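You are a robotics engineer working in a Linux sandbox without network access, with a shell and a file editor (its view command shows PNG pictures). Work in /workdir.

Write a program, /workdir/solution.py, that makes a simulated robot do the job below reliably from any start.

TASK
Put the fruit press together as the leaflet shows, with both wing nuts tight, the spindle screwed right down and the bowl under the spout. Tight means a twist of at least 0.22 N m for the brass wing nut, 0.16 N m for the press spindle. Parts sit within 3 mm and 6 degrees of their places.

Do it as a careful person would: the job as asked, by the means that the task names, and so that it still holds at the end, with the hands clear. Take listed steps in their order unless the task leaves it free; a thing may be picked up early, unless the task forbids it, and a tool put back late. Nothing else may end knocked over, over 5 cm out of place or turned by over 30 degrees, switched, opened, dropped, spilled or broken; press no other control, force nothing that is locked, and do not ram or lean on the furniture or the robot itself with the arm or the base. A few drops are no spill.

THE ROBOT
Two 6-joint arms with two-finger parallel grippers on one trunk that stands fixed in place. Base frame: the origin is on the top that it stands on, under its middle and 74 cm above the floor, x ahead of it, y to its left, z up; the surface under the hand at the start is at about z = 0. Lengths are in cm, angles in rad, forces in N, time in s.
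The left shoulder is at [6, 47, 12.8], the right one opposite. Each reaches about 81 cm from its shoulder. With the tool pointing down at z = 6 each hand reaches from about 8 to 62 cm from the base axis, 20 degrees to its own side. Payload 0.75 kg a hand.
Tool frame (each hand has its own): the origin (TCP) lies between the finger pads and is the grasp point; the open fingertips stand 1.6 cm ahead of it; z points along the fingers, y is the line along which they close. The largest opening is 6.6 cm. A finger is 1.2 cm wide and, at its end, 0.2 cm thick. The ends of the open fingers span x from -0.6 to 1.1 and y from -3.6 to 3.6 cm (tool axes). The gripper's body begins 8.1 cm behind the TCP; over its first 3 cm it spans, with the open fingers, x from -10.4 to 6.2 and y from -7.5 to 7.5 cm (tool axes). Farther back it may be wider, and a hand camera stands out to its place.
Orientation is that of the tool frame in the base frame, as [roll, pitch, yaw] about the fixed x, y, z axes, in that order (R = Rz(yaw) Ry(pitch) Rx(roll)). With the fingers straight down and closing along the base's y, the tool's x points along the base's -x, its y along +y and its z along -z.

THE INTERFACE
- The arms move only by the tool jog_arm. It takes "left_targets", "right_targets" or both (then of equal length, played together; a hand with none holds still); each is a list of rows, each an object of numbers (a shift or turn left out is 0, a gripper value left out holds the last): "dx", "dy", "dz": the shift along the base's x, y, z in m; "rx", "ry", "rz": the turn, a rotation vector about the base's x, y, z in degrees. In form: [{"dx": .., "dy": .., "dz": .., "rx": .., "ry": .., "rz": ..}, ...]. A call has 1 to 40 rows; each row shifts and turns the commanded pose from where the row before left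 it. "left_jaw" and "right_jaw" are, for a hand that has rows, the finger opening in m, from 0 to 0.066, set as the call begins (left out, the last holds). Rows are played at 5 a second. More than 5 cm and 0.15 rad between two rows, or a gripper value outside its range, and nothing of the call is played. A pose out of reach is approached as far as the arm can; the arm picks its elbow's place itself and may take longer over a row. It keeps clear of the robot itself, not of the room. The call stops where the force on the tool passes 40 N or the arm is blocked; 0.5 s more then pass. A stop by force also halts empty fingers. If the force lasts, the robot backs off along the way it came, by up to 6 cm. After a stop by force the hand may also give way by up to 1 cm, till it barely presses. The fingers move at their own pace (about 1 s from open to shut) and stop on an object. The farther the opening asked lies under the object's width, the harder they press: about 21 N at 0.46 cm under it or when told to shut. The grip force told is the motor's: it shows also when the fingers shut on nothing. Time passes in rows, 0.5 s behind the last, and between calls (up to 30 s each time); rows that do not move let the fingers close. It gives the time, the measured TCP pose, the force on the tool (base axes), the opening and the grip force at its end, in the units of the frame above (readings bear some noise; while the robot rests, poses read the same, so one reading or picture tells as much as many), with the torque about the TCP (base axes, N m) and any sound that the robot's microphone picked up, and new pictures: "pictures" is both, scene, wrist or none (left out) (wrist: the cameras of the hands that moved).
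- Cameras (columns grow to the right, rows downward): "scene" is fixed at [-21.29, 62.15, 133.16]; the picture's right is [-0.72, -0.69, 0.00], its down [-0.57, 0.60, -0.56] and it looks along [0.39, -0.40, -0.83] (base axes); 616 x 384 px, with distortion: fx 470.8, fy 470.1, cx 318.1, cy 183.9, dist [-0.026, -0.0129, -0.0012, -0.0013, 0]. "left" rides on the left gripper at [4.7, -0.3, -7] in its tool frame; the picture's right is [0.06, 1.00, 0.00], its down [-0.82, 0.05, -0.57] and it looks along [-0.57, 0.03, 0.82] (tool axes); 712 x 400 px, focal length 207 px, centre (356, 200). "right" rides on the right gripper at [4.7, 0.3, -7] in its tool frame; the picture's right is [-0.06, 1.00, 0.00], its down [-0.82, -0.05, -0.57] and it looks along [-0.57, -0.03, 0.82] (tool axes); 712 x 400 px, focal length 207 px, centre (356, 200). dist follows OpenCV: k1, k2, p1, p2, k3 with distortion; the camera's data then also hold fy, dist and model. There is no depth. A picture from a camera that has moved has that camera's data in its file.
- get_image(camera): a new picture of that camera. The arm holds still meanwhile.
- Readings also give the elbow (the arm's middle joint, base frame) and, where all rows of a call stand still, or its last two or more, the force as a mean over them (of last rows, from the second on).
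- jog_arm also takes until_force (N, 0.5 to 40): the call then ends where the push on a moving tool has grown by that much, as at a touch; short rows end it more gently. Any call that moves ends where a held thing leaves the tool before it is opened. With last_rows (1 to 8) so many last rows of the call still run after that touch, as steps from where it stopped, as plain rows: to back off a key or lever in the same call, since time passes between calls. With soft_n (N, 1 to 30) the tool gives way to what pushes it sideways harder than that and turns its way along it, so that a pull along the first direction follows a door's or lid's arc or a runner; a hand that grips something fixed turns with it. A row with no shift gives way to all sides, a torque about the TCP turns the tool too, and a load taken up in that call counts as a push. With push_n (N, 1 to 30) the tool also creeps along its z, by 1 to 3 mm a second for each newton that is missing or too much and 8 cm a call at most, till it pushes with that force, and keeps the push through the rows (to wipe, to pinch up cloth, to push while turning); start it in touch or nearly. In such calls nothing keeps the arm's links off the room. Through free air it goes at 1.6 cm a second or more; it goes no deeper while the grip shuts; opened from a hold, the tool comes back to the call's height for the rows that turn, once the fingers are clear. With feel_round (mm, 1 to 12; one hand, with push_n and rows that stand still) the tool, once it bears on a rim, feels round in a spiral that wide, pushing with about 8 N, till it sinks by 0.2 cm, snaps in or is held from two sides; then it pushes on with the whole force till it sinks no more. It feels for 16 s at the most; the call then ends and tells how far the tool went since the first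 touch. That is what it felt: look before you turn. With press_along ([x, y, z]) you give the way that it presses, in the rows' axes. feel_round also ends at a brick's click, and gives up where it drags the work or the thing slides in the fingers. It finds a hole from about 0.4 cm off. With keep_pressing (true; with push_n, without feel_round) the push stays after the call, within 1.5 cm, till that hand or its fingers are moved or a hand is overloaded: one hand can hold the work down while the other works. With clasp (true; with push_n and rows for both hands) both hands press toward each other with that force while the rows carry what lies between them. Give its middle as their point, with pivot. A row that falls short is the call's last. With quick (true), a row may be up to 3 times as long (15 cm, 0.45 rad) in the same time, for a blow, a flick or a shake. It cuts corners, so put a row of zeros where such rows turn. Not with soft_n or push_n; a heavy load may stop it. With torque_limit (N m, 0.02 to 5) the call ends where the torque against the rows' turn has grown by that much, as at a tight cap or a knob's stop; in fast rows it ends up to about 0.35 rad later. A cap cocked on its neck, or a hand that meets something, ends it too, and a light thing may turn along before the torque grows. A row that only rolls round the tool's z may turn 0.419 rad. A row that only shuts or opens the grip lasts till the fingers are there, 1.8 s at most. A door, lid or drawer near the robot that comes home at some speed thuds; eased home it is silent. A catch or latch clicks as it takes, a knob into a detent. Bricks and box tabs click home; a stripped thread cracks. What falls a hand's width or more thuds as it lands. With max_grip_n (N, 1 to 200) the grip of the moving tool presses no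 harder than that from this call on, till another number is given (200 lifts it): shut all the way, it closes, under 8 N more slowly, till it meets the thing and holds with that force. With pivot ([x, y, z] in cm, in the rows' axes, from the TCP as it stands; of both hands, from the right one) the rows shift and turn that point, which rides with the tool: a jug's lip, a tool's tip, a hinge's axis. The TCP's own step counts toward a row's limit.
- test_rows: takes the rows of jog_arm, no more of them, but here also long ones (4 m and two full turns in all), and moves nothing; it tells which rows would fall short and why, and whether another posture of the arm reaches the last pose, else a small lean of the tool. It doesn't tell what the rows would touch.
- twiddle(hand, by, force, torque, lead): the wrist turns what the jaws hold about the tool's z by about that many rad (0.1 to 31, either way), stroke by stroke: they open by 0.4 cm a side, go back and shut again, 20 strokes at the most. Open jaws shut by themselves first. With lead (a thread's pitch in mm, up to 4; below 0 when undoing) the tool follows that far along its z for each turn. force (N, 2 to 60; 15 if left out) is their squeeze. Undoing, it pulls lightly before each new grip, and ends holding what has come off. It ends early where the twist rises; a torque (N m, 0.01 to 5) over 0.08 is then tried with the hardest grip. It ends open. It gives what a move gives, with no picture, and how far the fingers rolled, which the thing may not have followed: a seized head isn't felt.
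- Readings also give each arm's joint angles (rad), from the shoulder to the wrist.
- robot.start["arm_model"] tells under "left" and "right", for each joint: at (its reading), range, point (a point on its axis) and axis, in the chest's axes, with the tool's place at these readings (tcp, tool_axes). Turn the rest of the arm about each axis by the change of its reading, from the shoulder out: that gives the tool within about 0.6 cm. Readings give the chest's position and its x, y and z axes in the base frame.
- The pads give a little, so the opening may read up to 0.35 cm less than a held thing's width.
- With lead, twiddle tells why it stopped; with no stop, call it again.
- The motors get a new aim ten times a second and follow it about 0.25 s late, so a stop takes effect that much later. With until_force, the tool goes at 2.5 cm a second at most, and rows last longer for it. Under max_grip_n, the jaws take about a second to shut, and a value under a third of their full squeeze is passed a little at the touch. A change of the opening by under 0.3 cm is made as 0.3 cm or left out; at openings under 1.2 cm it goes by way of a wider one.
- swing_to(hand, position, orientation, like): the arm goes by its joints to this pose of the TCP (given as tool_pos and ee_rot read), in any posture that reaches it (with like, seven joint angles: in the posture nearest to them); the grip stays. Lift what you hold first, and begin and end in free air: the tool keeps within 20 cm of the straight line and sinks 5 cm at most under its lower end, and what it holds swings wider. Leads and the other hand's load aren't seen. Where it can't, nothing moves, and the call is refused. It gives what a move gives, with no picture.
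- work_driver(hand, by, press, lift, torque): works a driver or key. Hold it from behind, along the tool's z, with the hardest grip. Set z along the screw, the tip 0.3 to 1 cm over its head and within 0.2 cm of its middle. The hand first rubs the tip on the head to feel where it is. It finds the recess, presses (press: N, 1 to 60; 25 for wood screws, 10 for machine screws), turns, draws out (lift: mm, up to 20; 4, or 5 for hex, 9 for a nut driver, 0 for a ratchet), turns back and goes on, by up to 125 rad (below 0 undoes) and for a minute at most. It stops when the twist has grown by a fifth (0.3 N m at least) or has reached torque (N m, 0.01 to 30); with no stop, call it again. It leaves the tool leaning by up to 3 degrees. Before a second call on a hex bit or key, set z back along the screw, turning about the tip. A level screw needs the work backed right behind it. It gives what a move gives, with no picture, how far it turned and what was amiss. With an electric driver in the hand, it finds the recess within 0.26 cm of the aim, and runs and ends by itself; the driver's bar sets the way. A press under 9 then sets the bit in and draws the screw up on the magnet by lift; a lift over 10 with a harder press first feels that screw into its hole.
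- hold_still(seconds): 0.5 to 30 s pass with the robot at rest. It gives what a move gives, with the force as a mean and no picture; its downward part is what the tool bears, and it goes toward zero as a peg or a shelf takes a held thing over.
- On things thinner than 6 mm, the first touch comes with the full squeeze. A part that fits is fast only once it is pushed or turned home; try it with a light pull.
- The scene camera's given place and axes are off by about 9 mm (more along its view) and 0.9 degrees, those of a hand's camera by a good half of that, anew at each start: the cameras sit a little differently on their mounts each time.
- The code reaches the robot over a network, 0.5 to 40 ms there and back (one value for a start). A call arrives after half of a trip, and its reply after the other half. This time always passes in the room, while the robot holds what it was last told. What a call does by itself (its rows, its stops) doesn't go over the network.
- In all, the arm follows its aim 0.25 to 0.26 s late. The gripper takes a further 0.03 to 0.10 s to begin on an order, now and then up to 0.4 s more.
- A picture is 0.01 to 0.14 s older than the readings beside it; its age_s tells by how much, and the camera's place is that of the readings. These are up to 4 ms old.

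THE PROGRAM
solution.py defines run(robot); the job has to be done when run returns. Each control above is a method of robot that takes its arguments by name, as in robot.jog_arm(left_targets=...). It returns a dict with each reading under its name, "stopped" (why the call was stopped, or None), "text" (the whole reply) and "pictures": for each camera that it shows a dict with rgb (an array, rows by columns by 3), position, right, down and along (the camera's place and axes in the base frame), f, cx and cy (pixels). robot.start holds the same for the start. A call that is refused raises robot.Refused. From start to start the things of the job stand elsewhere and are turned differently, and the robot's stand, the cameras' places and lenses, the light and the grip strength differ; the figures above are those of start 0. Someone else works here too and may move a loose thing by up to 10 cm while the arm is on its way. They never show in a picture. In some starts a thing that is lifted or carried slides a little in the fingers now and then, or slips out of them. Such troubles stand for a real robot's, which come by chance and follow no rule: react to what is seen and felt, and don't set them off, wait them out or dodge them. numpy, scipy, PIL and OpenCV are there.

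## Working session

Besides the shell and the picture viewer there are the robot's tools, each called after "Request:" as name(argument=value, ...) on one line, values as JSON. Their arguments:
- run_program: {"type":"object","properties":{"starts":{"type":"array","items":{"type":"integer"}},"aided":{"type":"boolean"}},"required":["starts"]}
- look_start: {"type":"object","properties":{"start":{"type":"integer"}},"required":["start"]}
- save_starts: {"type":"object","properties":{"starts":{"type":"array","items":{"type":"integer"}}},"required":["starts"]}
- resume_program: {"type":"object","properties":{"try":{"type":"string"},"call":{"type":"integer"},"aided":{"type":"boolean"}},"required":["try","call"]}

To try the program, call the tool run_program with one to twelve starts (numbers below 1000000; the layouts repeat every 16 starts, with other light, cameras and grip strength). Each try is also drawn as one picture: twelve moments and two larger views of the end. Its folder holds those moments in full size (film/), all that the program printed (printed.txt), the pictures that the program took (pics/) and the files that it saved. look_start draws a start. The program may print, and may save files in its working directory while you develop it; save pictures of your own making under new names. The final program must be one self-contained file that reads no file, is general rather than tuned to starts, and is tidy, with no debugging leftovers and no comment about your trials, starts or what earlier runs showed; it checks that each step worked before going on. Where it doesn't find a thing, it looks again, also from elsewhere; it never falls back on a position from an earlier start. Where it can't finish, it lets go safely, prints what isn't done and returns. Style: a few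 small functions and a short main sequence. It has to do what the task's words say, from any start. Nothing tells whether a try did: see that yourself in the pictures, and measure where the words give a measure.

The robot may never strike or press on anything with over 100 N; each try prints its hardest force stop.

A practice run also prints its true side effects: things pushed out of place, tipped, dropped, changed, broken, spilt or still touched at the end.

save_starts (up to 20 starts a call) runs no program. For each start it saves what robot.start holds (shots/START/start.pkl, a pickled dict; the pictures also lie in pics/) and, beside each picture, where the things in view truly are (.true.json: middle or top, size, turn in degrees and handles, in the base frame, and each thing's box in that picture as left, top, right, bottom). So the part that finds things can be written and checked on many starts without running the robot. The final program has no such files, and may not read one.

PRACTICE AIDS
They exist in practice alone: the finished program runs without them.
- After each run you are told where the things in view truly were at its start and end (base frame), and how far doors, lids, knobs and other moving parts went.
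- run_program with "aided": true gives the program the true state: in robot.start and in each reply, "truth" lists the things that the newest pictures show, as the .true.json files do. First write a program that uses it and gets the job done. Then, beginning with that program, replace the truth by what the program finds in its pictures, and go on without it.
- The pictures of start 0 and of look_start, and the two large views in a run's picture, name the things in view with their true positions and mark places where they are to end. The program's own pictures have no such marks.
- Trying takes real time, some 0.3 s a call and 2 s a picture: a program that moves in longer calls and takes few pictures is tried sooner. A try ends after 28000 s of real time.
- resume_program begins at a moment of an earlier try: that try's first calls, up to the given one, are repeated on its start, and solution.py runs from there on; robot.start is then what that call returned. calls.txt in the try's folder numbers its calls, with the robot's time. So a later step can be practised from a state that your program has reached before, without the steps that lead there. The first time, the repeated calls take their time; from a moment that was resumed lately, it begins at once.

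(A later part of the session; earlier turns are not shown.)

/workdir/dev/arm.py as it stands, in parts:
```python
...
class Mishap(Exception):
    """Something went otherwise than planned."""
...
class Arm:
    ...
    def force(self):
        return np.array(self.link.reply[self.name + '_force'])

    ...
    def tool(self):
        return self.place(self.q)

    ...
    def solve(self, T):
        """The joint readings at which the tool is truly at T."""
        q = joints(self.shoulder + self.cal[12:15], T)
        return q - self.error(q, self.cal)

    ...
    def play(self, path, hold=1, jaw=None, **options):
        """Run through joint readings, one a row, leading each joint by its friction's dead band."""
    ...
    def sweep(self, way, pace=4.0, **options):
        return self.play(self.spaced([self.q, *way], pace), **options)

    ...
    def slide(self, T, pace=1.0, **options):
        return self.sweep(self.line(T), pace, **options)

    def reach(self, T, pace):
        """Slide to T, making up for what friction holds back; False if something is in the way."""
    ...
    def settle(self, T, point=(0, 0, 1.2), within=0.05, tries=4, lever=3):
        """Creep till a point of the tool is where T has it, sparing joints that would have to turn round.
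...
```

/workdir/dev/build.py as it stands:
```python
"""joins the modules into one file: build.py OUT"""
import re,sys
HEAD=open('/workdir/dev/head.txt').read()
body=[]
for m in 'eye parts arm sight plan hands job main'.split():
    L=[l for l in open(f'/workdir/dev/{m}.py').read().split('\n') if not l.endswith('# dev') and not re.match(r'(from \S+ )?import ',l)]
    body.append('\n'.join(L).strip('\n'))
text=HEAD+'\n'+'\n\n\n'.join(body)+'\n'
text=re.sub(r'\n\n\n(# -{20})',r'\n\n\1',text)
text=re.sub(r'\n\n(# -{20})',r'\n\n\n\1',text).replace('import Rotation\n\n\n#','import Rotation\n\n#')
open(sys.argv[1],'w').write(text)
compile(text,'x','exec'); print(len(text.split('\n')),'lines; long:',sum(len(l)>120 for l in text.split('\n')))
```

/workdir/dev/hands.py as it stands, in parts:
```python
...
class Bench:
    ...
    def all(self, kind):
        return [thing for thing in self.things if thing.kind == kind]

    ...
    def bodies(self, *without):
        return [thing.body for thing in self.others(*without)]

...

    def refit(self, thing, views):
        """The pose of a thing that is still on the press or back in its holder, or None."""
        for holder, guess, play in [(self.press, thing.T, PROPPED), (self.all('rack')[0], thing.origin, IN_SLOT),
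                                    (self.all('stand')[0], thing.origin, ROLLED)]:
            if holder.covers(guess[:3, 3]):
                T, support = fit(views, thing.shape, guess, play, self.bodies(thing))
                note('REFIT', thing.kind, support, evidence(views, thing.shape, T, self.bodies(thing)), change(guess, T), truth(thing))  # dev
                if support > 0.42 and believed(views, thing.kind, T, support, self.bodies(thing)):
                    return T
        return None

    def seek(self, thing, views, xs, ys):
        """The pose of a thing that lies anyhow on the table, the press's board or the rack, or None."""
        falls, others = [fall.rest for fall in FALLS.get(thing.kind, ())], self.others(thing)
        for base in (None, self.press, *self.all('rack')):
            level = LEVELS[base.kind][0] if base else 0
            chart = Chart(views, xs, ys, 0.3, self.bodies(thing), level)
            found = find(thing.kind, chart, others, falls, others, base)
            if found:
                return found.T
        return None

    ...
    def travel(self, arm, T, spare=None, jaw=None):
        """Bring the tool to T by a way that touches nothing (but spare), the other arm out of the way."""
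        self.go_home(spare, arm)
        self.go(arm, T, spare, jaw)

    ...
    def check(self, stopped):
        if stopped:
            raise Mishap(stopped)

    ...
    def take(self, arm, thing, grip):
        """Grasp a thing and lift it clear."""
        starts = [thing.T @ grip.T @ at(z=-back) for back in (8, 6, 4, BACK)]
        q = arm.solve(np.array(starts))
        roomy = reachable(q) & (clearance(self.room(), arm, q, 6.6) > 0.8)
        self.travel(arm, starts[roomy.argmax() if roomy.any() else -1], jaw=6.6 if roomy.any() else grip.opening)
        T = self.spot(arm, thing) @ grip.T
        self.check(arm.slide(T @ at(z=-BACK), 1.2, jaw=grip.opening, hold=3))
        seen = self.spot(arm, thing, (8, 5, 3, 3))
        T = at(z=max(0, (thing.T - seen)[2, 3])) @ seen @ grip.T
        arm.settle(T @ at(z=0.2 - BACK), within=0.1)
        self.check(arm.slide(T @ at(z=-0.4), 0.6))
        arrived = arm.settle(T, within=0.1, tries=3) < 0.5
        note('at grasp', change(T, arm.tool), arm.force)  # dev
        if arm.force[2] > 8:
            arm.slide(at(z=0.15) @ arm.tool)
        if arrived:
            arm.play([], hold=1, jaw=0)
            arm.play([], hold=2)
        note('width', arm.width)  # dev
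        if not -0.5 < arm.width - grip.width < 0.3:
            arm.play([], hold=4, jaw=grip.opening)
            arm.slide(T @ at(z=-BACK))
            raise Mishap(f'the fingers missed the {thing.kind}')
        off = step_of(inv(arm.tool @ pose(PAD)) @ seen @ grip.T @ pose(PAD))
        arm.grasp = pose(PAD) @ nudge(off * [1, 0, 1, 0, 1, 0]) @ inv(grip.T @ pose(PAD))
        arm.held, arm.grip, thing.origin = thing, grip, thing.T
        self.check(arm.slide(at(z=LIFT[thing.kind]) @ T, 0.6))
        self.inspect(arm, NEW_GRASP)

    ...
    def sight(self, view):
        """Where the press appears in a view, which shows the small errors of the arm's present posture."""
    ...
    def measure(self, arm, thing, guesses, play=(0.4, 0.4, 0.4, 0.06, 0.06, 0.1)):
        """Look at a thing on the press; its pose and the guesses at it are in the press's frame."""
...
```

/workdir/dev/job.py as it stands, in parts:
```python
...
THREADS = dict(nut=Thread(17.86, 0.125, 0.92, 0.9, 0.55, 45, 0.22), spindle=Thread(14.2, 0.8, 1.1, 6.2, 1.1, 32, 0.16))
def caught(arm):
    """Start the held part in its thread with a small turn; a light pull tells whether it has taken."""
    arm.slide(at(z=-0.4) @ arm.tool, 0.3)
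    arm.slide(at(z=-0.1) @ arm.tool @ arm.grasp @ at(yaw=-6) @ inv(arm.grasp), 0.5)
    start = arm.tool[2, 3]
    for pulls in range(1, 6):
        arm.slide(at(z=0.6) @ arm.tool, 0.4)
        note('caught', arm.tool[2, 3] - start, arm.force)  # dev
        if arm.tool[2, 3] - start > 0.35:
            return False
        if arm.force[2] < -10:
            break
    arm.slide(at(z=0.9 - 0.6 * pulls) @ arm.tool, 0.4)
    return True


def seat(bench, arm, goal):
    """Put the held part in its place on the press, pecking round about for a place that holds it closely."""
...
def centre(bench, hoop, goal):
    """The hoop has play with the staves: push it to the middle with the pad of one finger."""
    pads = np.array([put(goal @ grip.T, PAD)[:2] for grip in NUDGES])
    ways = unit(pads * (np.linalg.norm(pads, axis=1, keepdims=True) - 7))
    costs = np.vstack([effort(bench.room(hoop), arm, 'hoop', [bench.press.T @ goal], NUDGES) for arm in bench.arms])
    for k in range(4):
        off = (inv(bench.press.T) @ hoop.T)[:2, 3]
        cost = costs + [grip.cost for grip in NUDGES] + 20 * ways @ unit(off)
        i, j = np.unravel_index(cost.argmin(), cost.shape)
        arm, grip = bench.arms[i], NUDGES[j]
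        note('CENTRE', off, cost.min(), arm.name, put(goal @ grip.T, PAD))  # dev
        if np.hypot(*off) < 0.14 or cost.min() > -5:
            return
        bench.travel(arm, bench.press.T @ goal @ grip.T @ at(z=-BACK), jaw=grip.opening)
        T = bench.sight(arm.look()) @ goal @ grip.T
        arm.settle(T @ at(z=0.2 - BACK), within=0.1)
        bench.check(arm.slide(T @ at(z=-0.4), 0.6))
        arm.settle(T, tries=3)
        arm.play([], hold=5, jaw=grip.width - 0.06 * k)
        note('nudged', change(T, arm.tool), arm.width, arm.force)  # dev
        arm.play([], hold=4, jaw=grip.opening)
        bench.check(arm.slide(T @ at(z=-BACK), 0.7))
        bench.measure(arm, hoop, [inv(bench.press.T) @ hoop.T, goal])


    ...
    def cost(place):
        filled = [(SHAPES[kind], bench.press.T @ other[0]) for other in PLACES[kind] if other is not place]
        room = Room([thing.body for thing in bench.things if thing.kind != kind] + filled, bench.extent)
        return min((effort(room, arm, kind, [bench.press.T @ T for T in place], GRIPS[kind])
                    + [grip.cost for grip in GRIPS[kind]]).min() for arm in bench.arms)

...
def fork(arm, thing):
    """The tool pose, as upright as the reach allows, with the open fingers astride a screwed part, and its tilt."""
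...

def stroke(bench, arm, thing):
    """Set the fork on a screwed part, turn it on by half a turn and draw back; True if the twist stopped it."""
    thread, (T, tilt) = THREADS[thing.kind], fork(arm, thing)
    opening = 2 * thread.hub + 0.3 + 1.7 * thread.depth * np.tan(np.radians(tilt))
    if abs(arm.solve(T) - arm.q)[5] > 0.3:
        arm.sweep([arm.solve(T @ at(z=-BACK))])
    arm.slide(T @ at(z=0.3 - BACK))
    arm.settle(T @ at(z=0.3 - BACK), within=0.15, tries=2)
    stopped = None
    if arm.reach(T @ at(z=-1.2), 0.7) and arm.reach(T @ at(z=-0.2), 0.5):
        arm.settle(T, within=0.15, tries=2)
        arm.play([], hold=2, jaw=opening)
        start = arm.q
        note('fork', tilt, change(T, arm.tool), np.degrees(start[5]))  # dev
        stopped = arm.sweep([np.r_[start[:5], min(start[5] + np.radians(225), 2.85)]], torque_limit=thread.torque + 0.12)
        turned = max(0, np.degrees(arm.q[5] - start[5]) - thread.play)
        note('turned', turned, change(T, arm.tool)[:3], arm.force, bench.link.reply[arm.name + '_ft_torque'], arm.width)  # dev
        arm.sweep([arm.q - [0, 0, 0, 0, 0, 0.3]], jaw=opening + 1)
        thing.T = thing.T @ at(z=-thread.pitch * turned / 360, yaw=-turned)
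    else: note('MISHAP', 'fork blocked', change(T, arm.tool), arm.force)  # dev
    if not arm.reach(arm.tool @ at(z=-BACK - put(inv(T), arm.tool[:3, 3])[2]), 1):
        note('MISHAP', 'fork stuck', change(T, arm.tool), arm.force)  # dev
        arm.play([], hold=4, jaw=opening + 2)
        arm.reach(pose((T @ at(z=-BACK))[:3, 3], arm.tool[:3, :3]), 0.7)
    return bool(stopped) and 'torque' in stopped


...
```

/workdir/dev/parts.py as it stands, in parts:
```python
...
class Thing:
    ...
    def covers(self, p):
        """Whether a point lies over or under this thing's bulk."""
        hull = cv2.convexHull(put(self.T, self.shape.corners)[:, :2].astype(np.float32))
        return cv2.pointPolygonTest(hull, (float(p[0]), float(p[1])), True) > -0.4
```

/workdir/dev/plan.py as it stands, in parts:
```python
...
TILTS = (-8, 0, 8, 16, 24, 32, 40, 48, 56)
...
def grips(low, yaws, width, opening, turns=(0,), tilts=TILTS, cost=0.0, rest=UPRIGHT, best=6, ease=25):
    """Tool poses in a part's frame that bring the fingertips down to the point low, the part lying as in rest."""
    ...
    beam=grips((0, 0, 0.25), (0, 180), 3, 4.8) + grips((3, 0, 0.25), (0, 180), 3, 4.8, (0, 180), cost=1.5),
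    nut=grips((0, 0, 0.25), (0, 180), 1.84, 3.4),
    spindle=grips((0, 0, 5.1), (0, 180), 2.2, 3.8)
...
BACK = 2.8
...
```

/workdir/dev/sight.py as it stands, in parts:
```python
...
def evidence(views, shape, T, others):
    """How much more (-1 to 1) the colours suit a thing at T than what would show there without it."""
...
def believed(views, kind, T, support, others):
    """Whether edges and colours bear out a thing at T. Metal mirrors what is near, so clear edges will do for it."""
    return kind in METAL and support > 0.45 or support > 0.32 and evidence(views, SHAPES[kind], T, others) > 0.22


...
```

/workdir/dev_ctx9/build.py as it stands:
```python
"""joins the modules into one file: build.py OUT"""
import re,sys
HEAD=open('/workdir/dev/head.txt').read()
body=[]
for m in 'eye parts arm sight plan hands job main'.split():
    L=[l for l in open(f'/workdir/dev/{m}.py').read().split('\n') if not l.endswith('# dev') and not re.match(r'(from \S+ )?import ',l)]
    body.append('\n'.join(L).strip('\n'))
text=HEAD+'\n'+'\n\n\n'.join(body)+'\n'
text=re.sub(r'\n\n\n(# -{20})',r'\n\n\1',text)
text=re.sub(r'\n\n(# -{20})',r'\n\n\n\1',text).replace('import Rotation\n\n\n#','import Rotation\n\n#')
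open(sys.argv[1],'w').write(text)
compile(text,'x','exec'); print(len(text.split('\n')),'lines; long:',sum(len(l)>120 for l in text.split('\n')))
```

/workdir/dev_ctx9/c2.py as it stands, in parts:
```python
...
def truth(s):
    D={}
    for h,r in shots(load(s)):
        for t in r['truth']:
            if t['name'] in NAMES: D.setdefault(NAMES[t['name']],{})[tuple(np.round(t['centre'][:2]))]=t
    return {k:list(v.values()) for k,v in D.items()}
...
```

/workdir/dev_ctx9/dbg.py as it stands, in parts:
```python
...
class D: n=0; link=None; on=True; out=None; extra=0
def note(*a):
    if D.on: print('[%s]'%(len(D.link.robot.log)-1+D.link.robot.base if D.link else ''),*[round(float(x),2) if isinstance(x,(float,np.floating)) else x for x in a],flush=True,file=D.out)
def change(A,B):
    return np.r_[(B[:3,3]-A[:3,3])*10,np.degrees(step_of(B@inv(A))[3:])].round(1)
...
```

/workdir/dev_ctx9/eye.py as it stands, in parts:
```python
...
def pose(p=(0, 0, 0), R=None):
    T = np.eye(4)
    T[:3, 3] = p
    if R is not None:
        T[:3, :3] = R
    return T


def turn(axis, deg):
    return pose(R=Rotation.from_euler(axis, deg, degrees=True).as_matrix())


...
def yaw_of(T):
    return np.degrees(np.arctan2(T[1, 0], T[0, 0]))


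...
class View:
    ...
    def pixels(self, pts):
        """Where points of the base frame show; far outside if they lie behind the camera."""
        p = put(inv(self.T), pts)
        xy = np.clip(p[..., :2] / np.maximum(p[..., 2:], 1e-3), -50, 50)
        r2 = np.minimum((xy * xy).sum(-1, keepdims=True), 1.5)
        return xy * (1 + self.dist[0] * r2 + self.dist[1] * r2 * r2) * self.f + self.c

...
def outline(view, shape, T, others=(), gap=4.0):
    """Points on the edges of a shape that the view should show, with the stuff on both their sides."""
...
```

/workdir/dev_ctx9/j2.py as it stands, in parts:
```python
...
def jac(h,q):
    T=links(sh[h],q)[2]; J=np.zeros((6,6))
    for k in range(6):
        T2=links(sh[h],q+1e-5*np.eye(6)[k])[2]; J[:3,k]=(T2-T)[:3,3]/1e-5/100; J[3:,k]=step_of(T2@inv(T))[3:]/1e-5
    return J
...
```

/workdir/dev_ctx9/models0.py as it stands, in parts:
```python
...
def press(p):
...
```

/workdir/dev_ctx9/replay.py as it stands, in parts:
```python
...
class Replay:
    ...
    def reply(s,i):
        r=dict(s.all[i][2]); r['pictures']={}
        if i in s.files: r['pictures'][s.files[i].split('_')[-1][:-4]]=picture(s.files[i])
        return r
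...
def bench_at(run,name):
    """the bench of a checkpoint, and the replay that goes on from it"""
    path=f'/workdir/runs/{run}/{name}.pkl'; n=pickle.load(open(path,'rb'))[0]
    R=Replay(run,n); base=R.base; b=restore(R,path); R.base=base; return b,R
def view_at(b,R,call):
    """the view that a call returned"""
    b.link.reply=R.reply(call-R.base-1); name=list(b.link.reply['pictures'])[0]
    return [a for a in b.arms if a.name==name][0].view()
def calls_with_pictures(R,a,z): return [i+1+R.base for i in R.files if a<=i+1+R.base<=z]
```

```bash
cd /workdir/dev; python - <<'E'
s=open('job.py').read()
a=s.index('def stroke(')
s=s[:a]+'''def unhook(arm, T, opening):
    """Draw the fork back from T; where the part holds on to it, turn back farther and try again."""
    for k, back in enumerate((0.3, 0.8, 0.8)):
        arm.sweep([arm.q - [0, 0, 0, 0, 0, back]], jaw=opening + 1 + k)
        for height in (BACK / 2, BACK):
            depth = put(inv(T), arm.tool[:3, 3])[2]
            if not arm.reach(arm.tool @ at(z=-max(height + depth, 0.3)), 1) and arm.force @ T[:3, 2] > 7:
                note('MISHAP', 'fork stuck', change(T, arm.tool), arm.force)  # dev
                break
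        else:
            return


def stroke(arm, thing, sink):
    """Set the fork on a screwed part and turn it on by up to half a turn, aiming lower by sink as it tends to climb.

    Returns whether the twist stopped it at once, and how far the fork climbed."""
    thread, (T, tilt) = THREADS[thing.kind], fork(arm, thing)
    opening = 2 * thread.hub + 0.3 + 1.7 * thread.depth * np.tan(np.radians(tilt))
    if abs(arm.solve(T) - arm.q)[5] > 0.3:
        arm.sweep([arm.solve(T @ at(z=-BACK))])
    arm.slide(T @ at(z=0.3 - BACK))
    arm.settle(T @ at(z=0.3 - BACK), within=0.15, tries=2)
    tight, climb = False, 0.0
    if arm.reach(T @ at(z=-1.2), 0.7) and arm.reach(T @ at(z=-0.2), 0.5):
        arm.settle(T, within=0.15, tries=2)
        arm.play([], hold=2, jaw=opening)
        start, end = arm.q, arm.solve(arm.tool @ at(z=sink))
        note('fork', tilt, change(T, arm.tool), np.degrees(start[5]), sink)  # dev
        end[5] = min(start[5] + np.radians(225), 2.85)
        stopped = arm.sweep([end], torque_limit=thread.torque + 0.12)
        turned = max(0, np.degrees(arm.q[5] - start[5]) - thread.play)
        note('turned', turned, change(T, arm.tool)[:3], arm.force, bench_reply(arm), arm.width)  # dev
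        tight, climb = 'torque' in (stopped or '') and turned < 20, -put(inv(T), arm.tool[:3, 3])[2]
        thing.T = thing.T @ at(z=-thread.pitch * turned / 360, yaw=-turned)
    else: note('MISHAP', 'fork blocked', change(T, arm.tool), arm.force)  # dev
    unhook(arm, T, opening)
    return tight, climb


def screw(bench, thing, goal):
    """Turn a nut or the spindle down till, on its seat, the twist has stopped it at once twice running."""
    thread, stops, sink = THREADS[thing.kind], 0, 0.1
    arm = min(bench.arms, key=lambda arm: fork(arm, thing)[1])
    bench.travel(arm, fork(arm, thing)[0] @ at(z=-BACK), jaw=2 * thread.hub + 1.5)
    for _ in range(50):
        guesses = [inv(bench.press.T) @ thing.T @ at(yaw=yaw) for yaw in range(0, 180, 20)]
        found = bench.measure(arm, thing, guesses, (0.1, 0.1, 0.4, 0.01, 0.01, 0.3))
        thing.T = bench.press.T @ at(*goal[:2, 3], found[2, 3], yaw_of(found))
        if stops >= 2 and found[2, 3] < thread.seat + 0.25:
            return
        tight, climb = stroke(arm, thing, sink)
        stops, sink = (stops + 1) * tight, np.clip(sink + 0.5 * (climb - 0.15), 0, 0.5)
        arm.sweep([arm.solve(fork(arm, thing)[0] @ at(z=-BACK))])
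    raise Mishap(f'the {thing.kind} does not get tight')
'''
s=s.replace("bench_reply(arm)","arm.link.reply[arm.name + '_ft_torque']")
old=s[s.index("    for pulls in range(1, 6):"):s.index("    return True\n\n\ndef seat(")]
new='''    for pulls in range(1, 9):
        arm.slide(at(z=0.6) @ arm.tool, 0.4)
        note('caught', arm.tool[2, 3] - start, arm.force)  # dev
        if arm.tool[2, 3] - start > 0.35:
            return False
        if arm.force[2] < (-10 if pulls < 5 else -5):
            break
    arm.slide(at(z=0.9 - 0.6 * min(pulls, 5)) @ arm.tool, 0.4)
'''
s=s.replace(old,new)
open('job.py','w').write(s)
s=open('plan.py').read()
s=s.replace("nut=grips((0, 0, 0.25), (0, 180), 1.84, 3.4),","nut=grips((0, 0, 0.25), (0, 180), 1.84, 3.4, tilts=TILTS[:7], ease=18),")
open('plan.py','w').write(s)
E
awk -F'[][]' '$2>=326 && $2<=345' /workdir/runs/041_start17/notes.txt | grep -v "press 0" | cut -c1-170; echo;  awk -F'[][]' '$2>=396 && $2<=412' /workdir/runs/041_start24/notes.txt | grep -v "press 0" | cut -c1-170; echo; awk -F'[][]' '$2>=598 && $2<=634' /workdir/runs/041_start24/notes.txt | grep "nudged\|CENTRE\|measure" | cut -c1-170;  grep "nudged\|CENTRE\|measure hoop" /workdir/runs/041_start42/notes.txt | cut -c1-170; grep -B3 "fell short" /workdir/runs/041_start41/notes.txt | cut -c1-170
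```

```text
[326] spot stave 0.69 [-2.4  0.6  1.7 -0.  -0.1  0.2]
[329] at grasp [ 0.1  0.2  3.1 -0.1 -0.2 -0. ] [-0.3 -0.3  1.8]
[331] width 1.08
[333] held [0.71 0.68 0.68 0.61] [ 0.1 -0.  -0.3  0.2 -0.4  0. ] hang -4.3 t0
[333] MISHAP no free way T [41.6 28.6  7.4] y-104 t0 f3.4
[334] travel left [1.5, 3.1, 2.1] 20
[336] held [0.72 0.69 0.69 0.62] [-0.  -0.   0.1 -0.  -0.1 -0. ] hang -4.3 t0
[338] hover [-1.9 -0.1 -0.5  0.   0.5 -0.2] T [-13.6  29.5   4.4] y159 t1 f0.4
[339] lower -0.1 [1.  0.6 0.8 0.2 0.  0.1] [-0.4  3.2  9.4] T [-13.3  29.5   4. ] y159 t0 f0.0
[342] spot stave 0.66 [ 1.2  0.5  0.8  0.1 -0.4  0.2]
[342] PLAN stave 7.47 left 1.2 tilt 24 [-2.61 -6.29  6.4 ] up1.0 True
[342] travel left [1.9, 3.1] 31
[344] spot stave 0.69 [ 0.6  0.1 -0.1 -0.1 -0.3  0. ]

[398] at grasp [ 0.4  0.1 -0.4 -0.6 -0.1 -0. ] [ 0.1 -0.2  2. ]
[400] width 1.08
[402] held [0.62 0.58 0.49 0.52] [-0.7 -0.   0.1 -0.2 -0.   0.1] hang -3.9 t1
[402] MISHAP no free way T [44.1 21.4  7.3] y-87 t1 f3.3
[403] travel left [1.3, 1.9, 2.7, 2.1] 32
[405] held [0.72 0.69 0.56 0.62] [ 0.1 -0.  -0.1  0.1  0.  -0. ] hang -4.0 t1
[407] hover [-1.4  0.9 -1.4  0.2  0.3 -0.1] T [-18.1  25.    4.3] y140 t1 f0.2
[408] lower -0.1 [-1.8 -0.6  1.1 -0.2  0.4 -0.2] [0.2 2.2 9.1] T [-18.1  24.9   4. ] y140 t0 f0.0
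[411] spot stave 0.69 [-1.4 -0.   1.4  0.1 -0.  -0.2]
[411] PLAN stave 5.88 right 1.2 tilt 24 [-6.29 -2.61  6.4 ] up1.0 True
[411] travel left [0.4, 3.1] 29
[412] travel right [3.1] 22

[601] measure hoop 0.67 [-0.14 -0.01 13.01] 23.11 0.41 T [-0.2  0.  13.9] y-22 t0 f13.0
[601] CENTRE [-0.14 -0.01] -18.96 right [-5.96 -2.47 14.47]
[609] nudged [-0.1 -0.2 -1.8  0.1  0.1  0.4] 2.79 [-0.5 -0.4  0.7]
[612] measure hoop 0.66 [-0.14  0.04 13.06] 23.24 0.45 T [-0.1  0.  13.9] y-22 t0 f13.0
[612] CENTRE [-0.14  0.04] -19.94 right [-5.96  2.47 14.47]
[620] nudged [-0.2  0.3 -2.3 -0.4 -0.3  0.1] 2.71 [1.5 1.2 1. ]
[623] measure hoop 0.63 [ 0.06 -0.36 13.05] 22.6 0.55 T [ 0.1 -0.4 13.9] y-22 t0 f13.0
[623] CENTRE [ 0.06 -0.36] -19.48 right [ 2.47 -5.96 14.47]
[629] nudged [ 0.6 -1.  -1.9 -0.2 -0.1 -0.1] 2.71 [-0.6 -0.2  0.4]
[632] measure hoop 0.65 [-0.05 -0.07 12.99] 22.36 0.56 T [ 0.   0.  13.9] y-22 t0 f13.0
[632] CENTRE [-0.05 -0.07] -19.49 right [-2.47 -5.96 14.47]
[461] measure hoop 0.55 [-0.33  0.15 13.07] 22.48 0.15 T [-0.4  0.1 13.9] y-22 t0 f13.0
[461] CENTRE [-0.33  0.15] -19.98 right [-5.96  2.47 14.47]
[472] nudged [-1.6  0.8 -3.  -0.2 -0.1 -0.1] 2.78 [-1.2 -0.7  0.7]
[475] measure hoop 0.63 [-0.16  0.03 13.03] 22.48 0.09 T [-0.2  0.  13.9] y-23 t0 f13.0
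[475] CENTRE [-0.16  0.03] -19.58 right [-5.96  2.47 14.47]
[483] nudged [-0.7  0.5 -0.1 -0.7 -0.2  0. ] 2.78 [-2.7 -6.  -2.8]
[486] measure hoop 0.61 [ 0.03 -0.06 13.01] 22.35 0.2 T [ 0.  -0.1 13.9] y-23 t0 f13.0
[486] CENTRE [ 0.03 -0.06] -19.87 right [ 2.47 -5.96 14.47]
[18] PLAN grid 12.55 left 1.4 tilt 16 [0.  0.  6.4] up1.0 True
[18] travel left [1.2] 23
[20] spot grid 0.66 [-1.7  0.3 -1.2  0.1 -0.2  0.3]
[21] MISHAP the arm fell short T [18.7 35.1  0.8] y-127 t0 f0.0
```

```bash
cd /workdir/dev; python - <<'E'
s=open('job.py').read()
s=s.replace("    for k in range(4):\n        off = (inv(bench","    for k in range(6):\n        off = (inv(bench").replace("< 0.14 or cost.min()","< 0.17 or cost.min()").replace("grip.width - 0.06 * k","grip.width - 0.04 * k")
open('job.py','w').write(s)
s=open('hands.py').read()
s=s.replace("""        self.check(arm.slide(T @ at(z=-0.4), 0.6))
        arrived = arm.settle(T, within=0.1, tries=3) < 0.5
""","""        arrived = not arm.slide(T @ at(z=-0.4), 0.6) and arm.settle(T, within=0.1, tries=3) < 0.5
""")
old=s[s.index("    def refit("):s.index("    def seek(")]
new='''    def refit(self, thing, views):
        """The pose of a thing that is still on the press, perhaps leaning, or back in its holder; else None."""
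        middle, others = pose(thing.middle), self.bodies(thing)
        leaning = [middle @ at(yaw=yaw) @ turn('x', lean) @ at(yaw=-yaw) @ inv(middle) @ thing.T
                   for lean in (20, 40) for yaw in range(0, 360, 45)]
        for holder, guesses, play in [(self.press, [thing.T], PROPPED), (self.all('rack')[0], [thing.origin], IN_SLOT),
                                      (self.all('stand')[0], [thing.origin], ROLLED), (self.press, leaning, PROPPED)]:
            if holder.covers(guesses[0][:3, 3]):
                T, support = max((fit(views, thing.shape, guess, play, others) for guess in guesses), key=lambda f: f[1])
                note('REFIT', thing.kind, len(guesses), support, evidence(views, thing.shape, T, others), change(thing.T, T), truth(thing))  # dev
                if support > 0.42 and believed(views, thing.kind, T, support, others):
                    return T
        return None

'''
s=s.replace(old,new)
open('hands.py','w').write(s)
E
cat q4.py; cat > q14.py <<'E'
from replay import *
import sys,time
b,R=bench_at('041_start47','nut0t'); D.out=sys.stdout; os.chdir('/tmp')
th=[t for t in b.all('nut') if not t.placed][0]; th.T=b.press.T@at(-0.55,11.84,18.96,54.68)
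views=[view_at(b,R,c) for c in calls_with_pictures(R,821,830)]
for v in views: v.T=b.press.T@inv(b.sight(v))@v.T
t=time.time(); T=b.refit(th,views); print(len(views),time.time()-t,T is not None and (inv(b.press.T)@T))
if T is not None: th.T=T
ims=[]
for v in views:
    u,w=np.rint(v.pixels(th.middle)).astype(int); im=vw.big(np.clip(np.pad(v.rgb,((50,50),(50,50),(0,0)))[w:w+100,u:u+100],0,255).astype(np.uint8)[:,:,::-1].copy(),4)
    for p in (outline(v,th.shape,th.T,b.bodies(th),gap=2)['uv']-[u-50,w-50]+.5)*4: cv2.circle(im,tuple(p.astype(int)),1,(255,255,0),-1)
    ims.append(im)
cv2.imwrite('/workdir/v/a.png',np.hstack(ims))
E
python q14.py
```

```text
"""replay from a checkpoint, printing notes in a range of calls: q4.py RUN CHECKPOINT A B"""
from replay import *
import exp_full,hands,job,sys,io
os.chdir('/tmp')
b,R=bench_at(*sys.argv[1:3]); A,B=map(int,sys.argv[3:5]); D.out=io.StringIO()
job.keep=exp_full.keep=lambda *a:None
jog=R.jog_arm; sh=hands.show
def jog_arm(**kw):
    n=len(R.log)+R.base
    D.out=None if n>=A else D.out; hands.show=sh if n>=A else lambda *a,**k:None
    if n>B: sys.exit()
    return jog(**kw)
R.jog_arm=jog_arm
exp_full.flow(b)
[725] press 0.58 [-0.7  0.6  1.7  0.2  0.  -0.1]
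[725] press 0.61 [-0.8  0.5  0.7 -0.1 -0.3 -0.1]
[725] press 0.5 [-0.1 -0.5  2.5 -0.1 -0.5 -0.1]
[725] press 0.61 [-0.2 -0.3  2.1  0.  -0.4 -0.1]
[725] REFIT nut 1 0.28 0.02 [  1.1  -1.4   1.5 -11.6  -5.2   3.1] T [36.5 17.1 19.9] y59 t34 f17.7
[725] REFIT nut 16 0.59 0.54 [  6.   -0.5  -0.  -17.4  28.8  -0.9] T [36.5 17.1 19.9] y59 t34 f17.7
4 1.1258559226989746 [[ 0.46 -0.75  0.47  0.05]
 [ 0.73  0.62  0.29 11.8 ]
 [-0.51  0.21  0.83 18.96]
 [ 0.    0.    0.    1.  ]]
```

View /workdir/v/a.png

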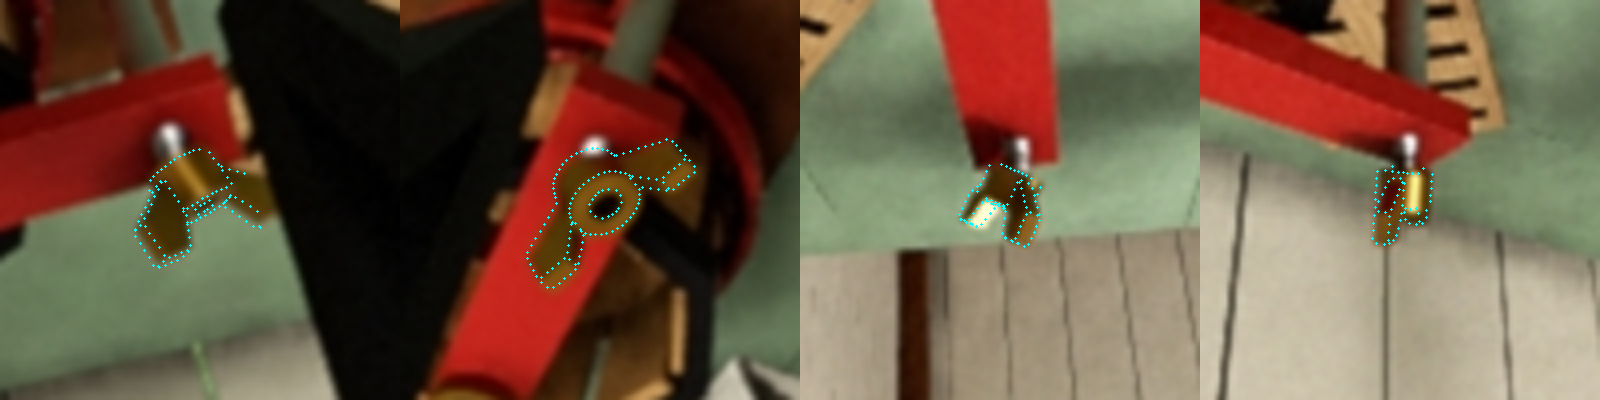

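```bash
cd /workdir/dev; python -c "import main" && python build.py /tmp/s.py && python -m pyflakes /tmp/s.py 2>&1 | head; df -h /workdir | tail -1
```

```text
1775 lines; long: 10
python3.13: No module named pyflakes
/dev/vda        252G  7.4G   74G  10% /
```

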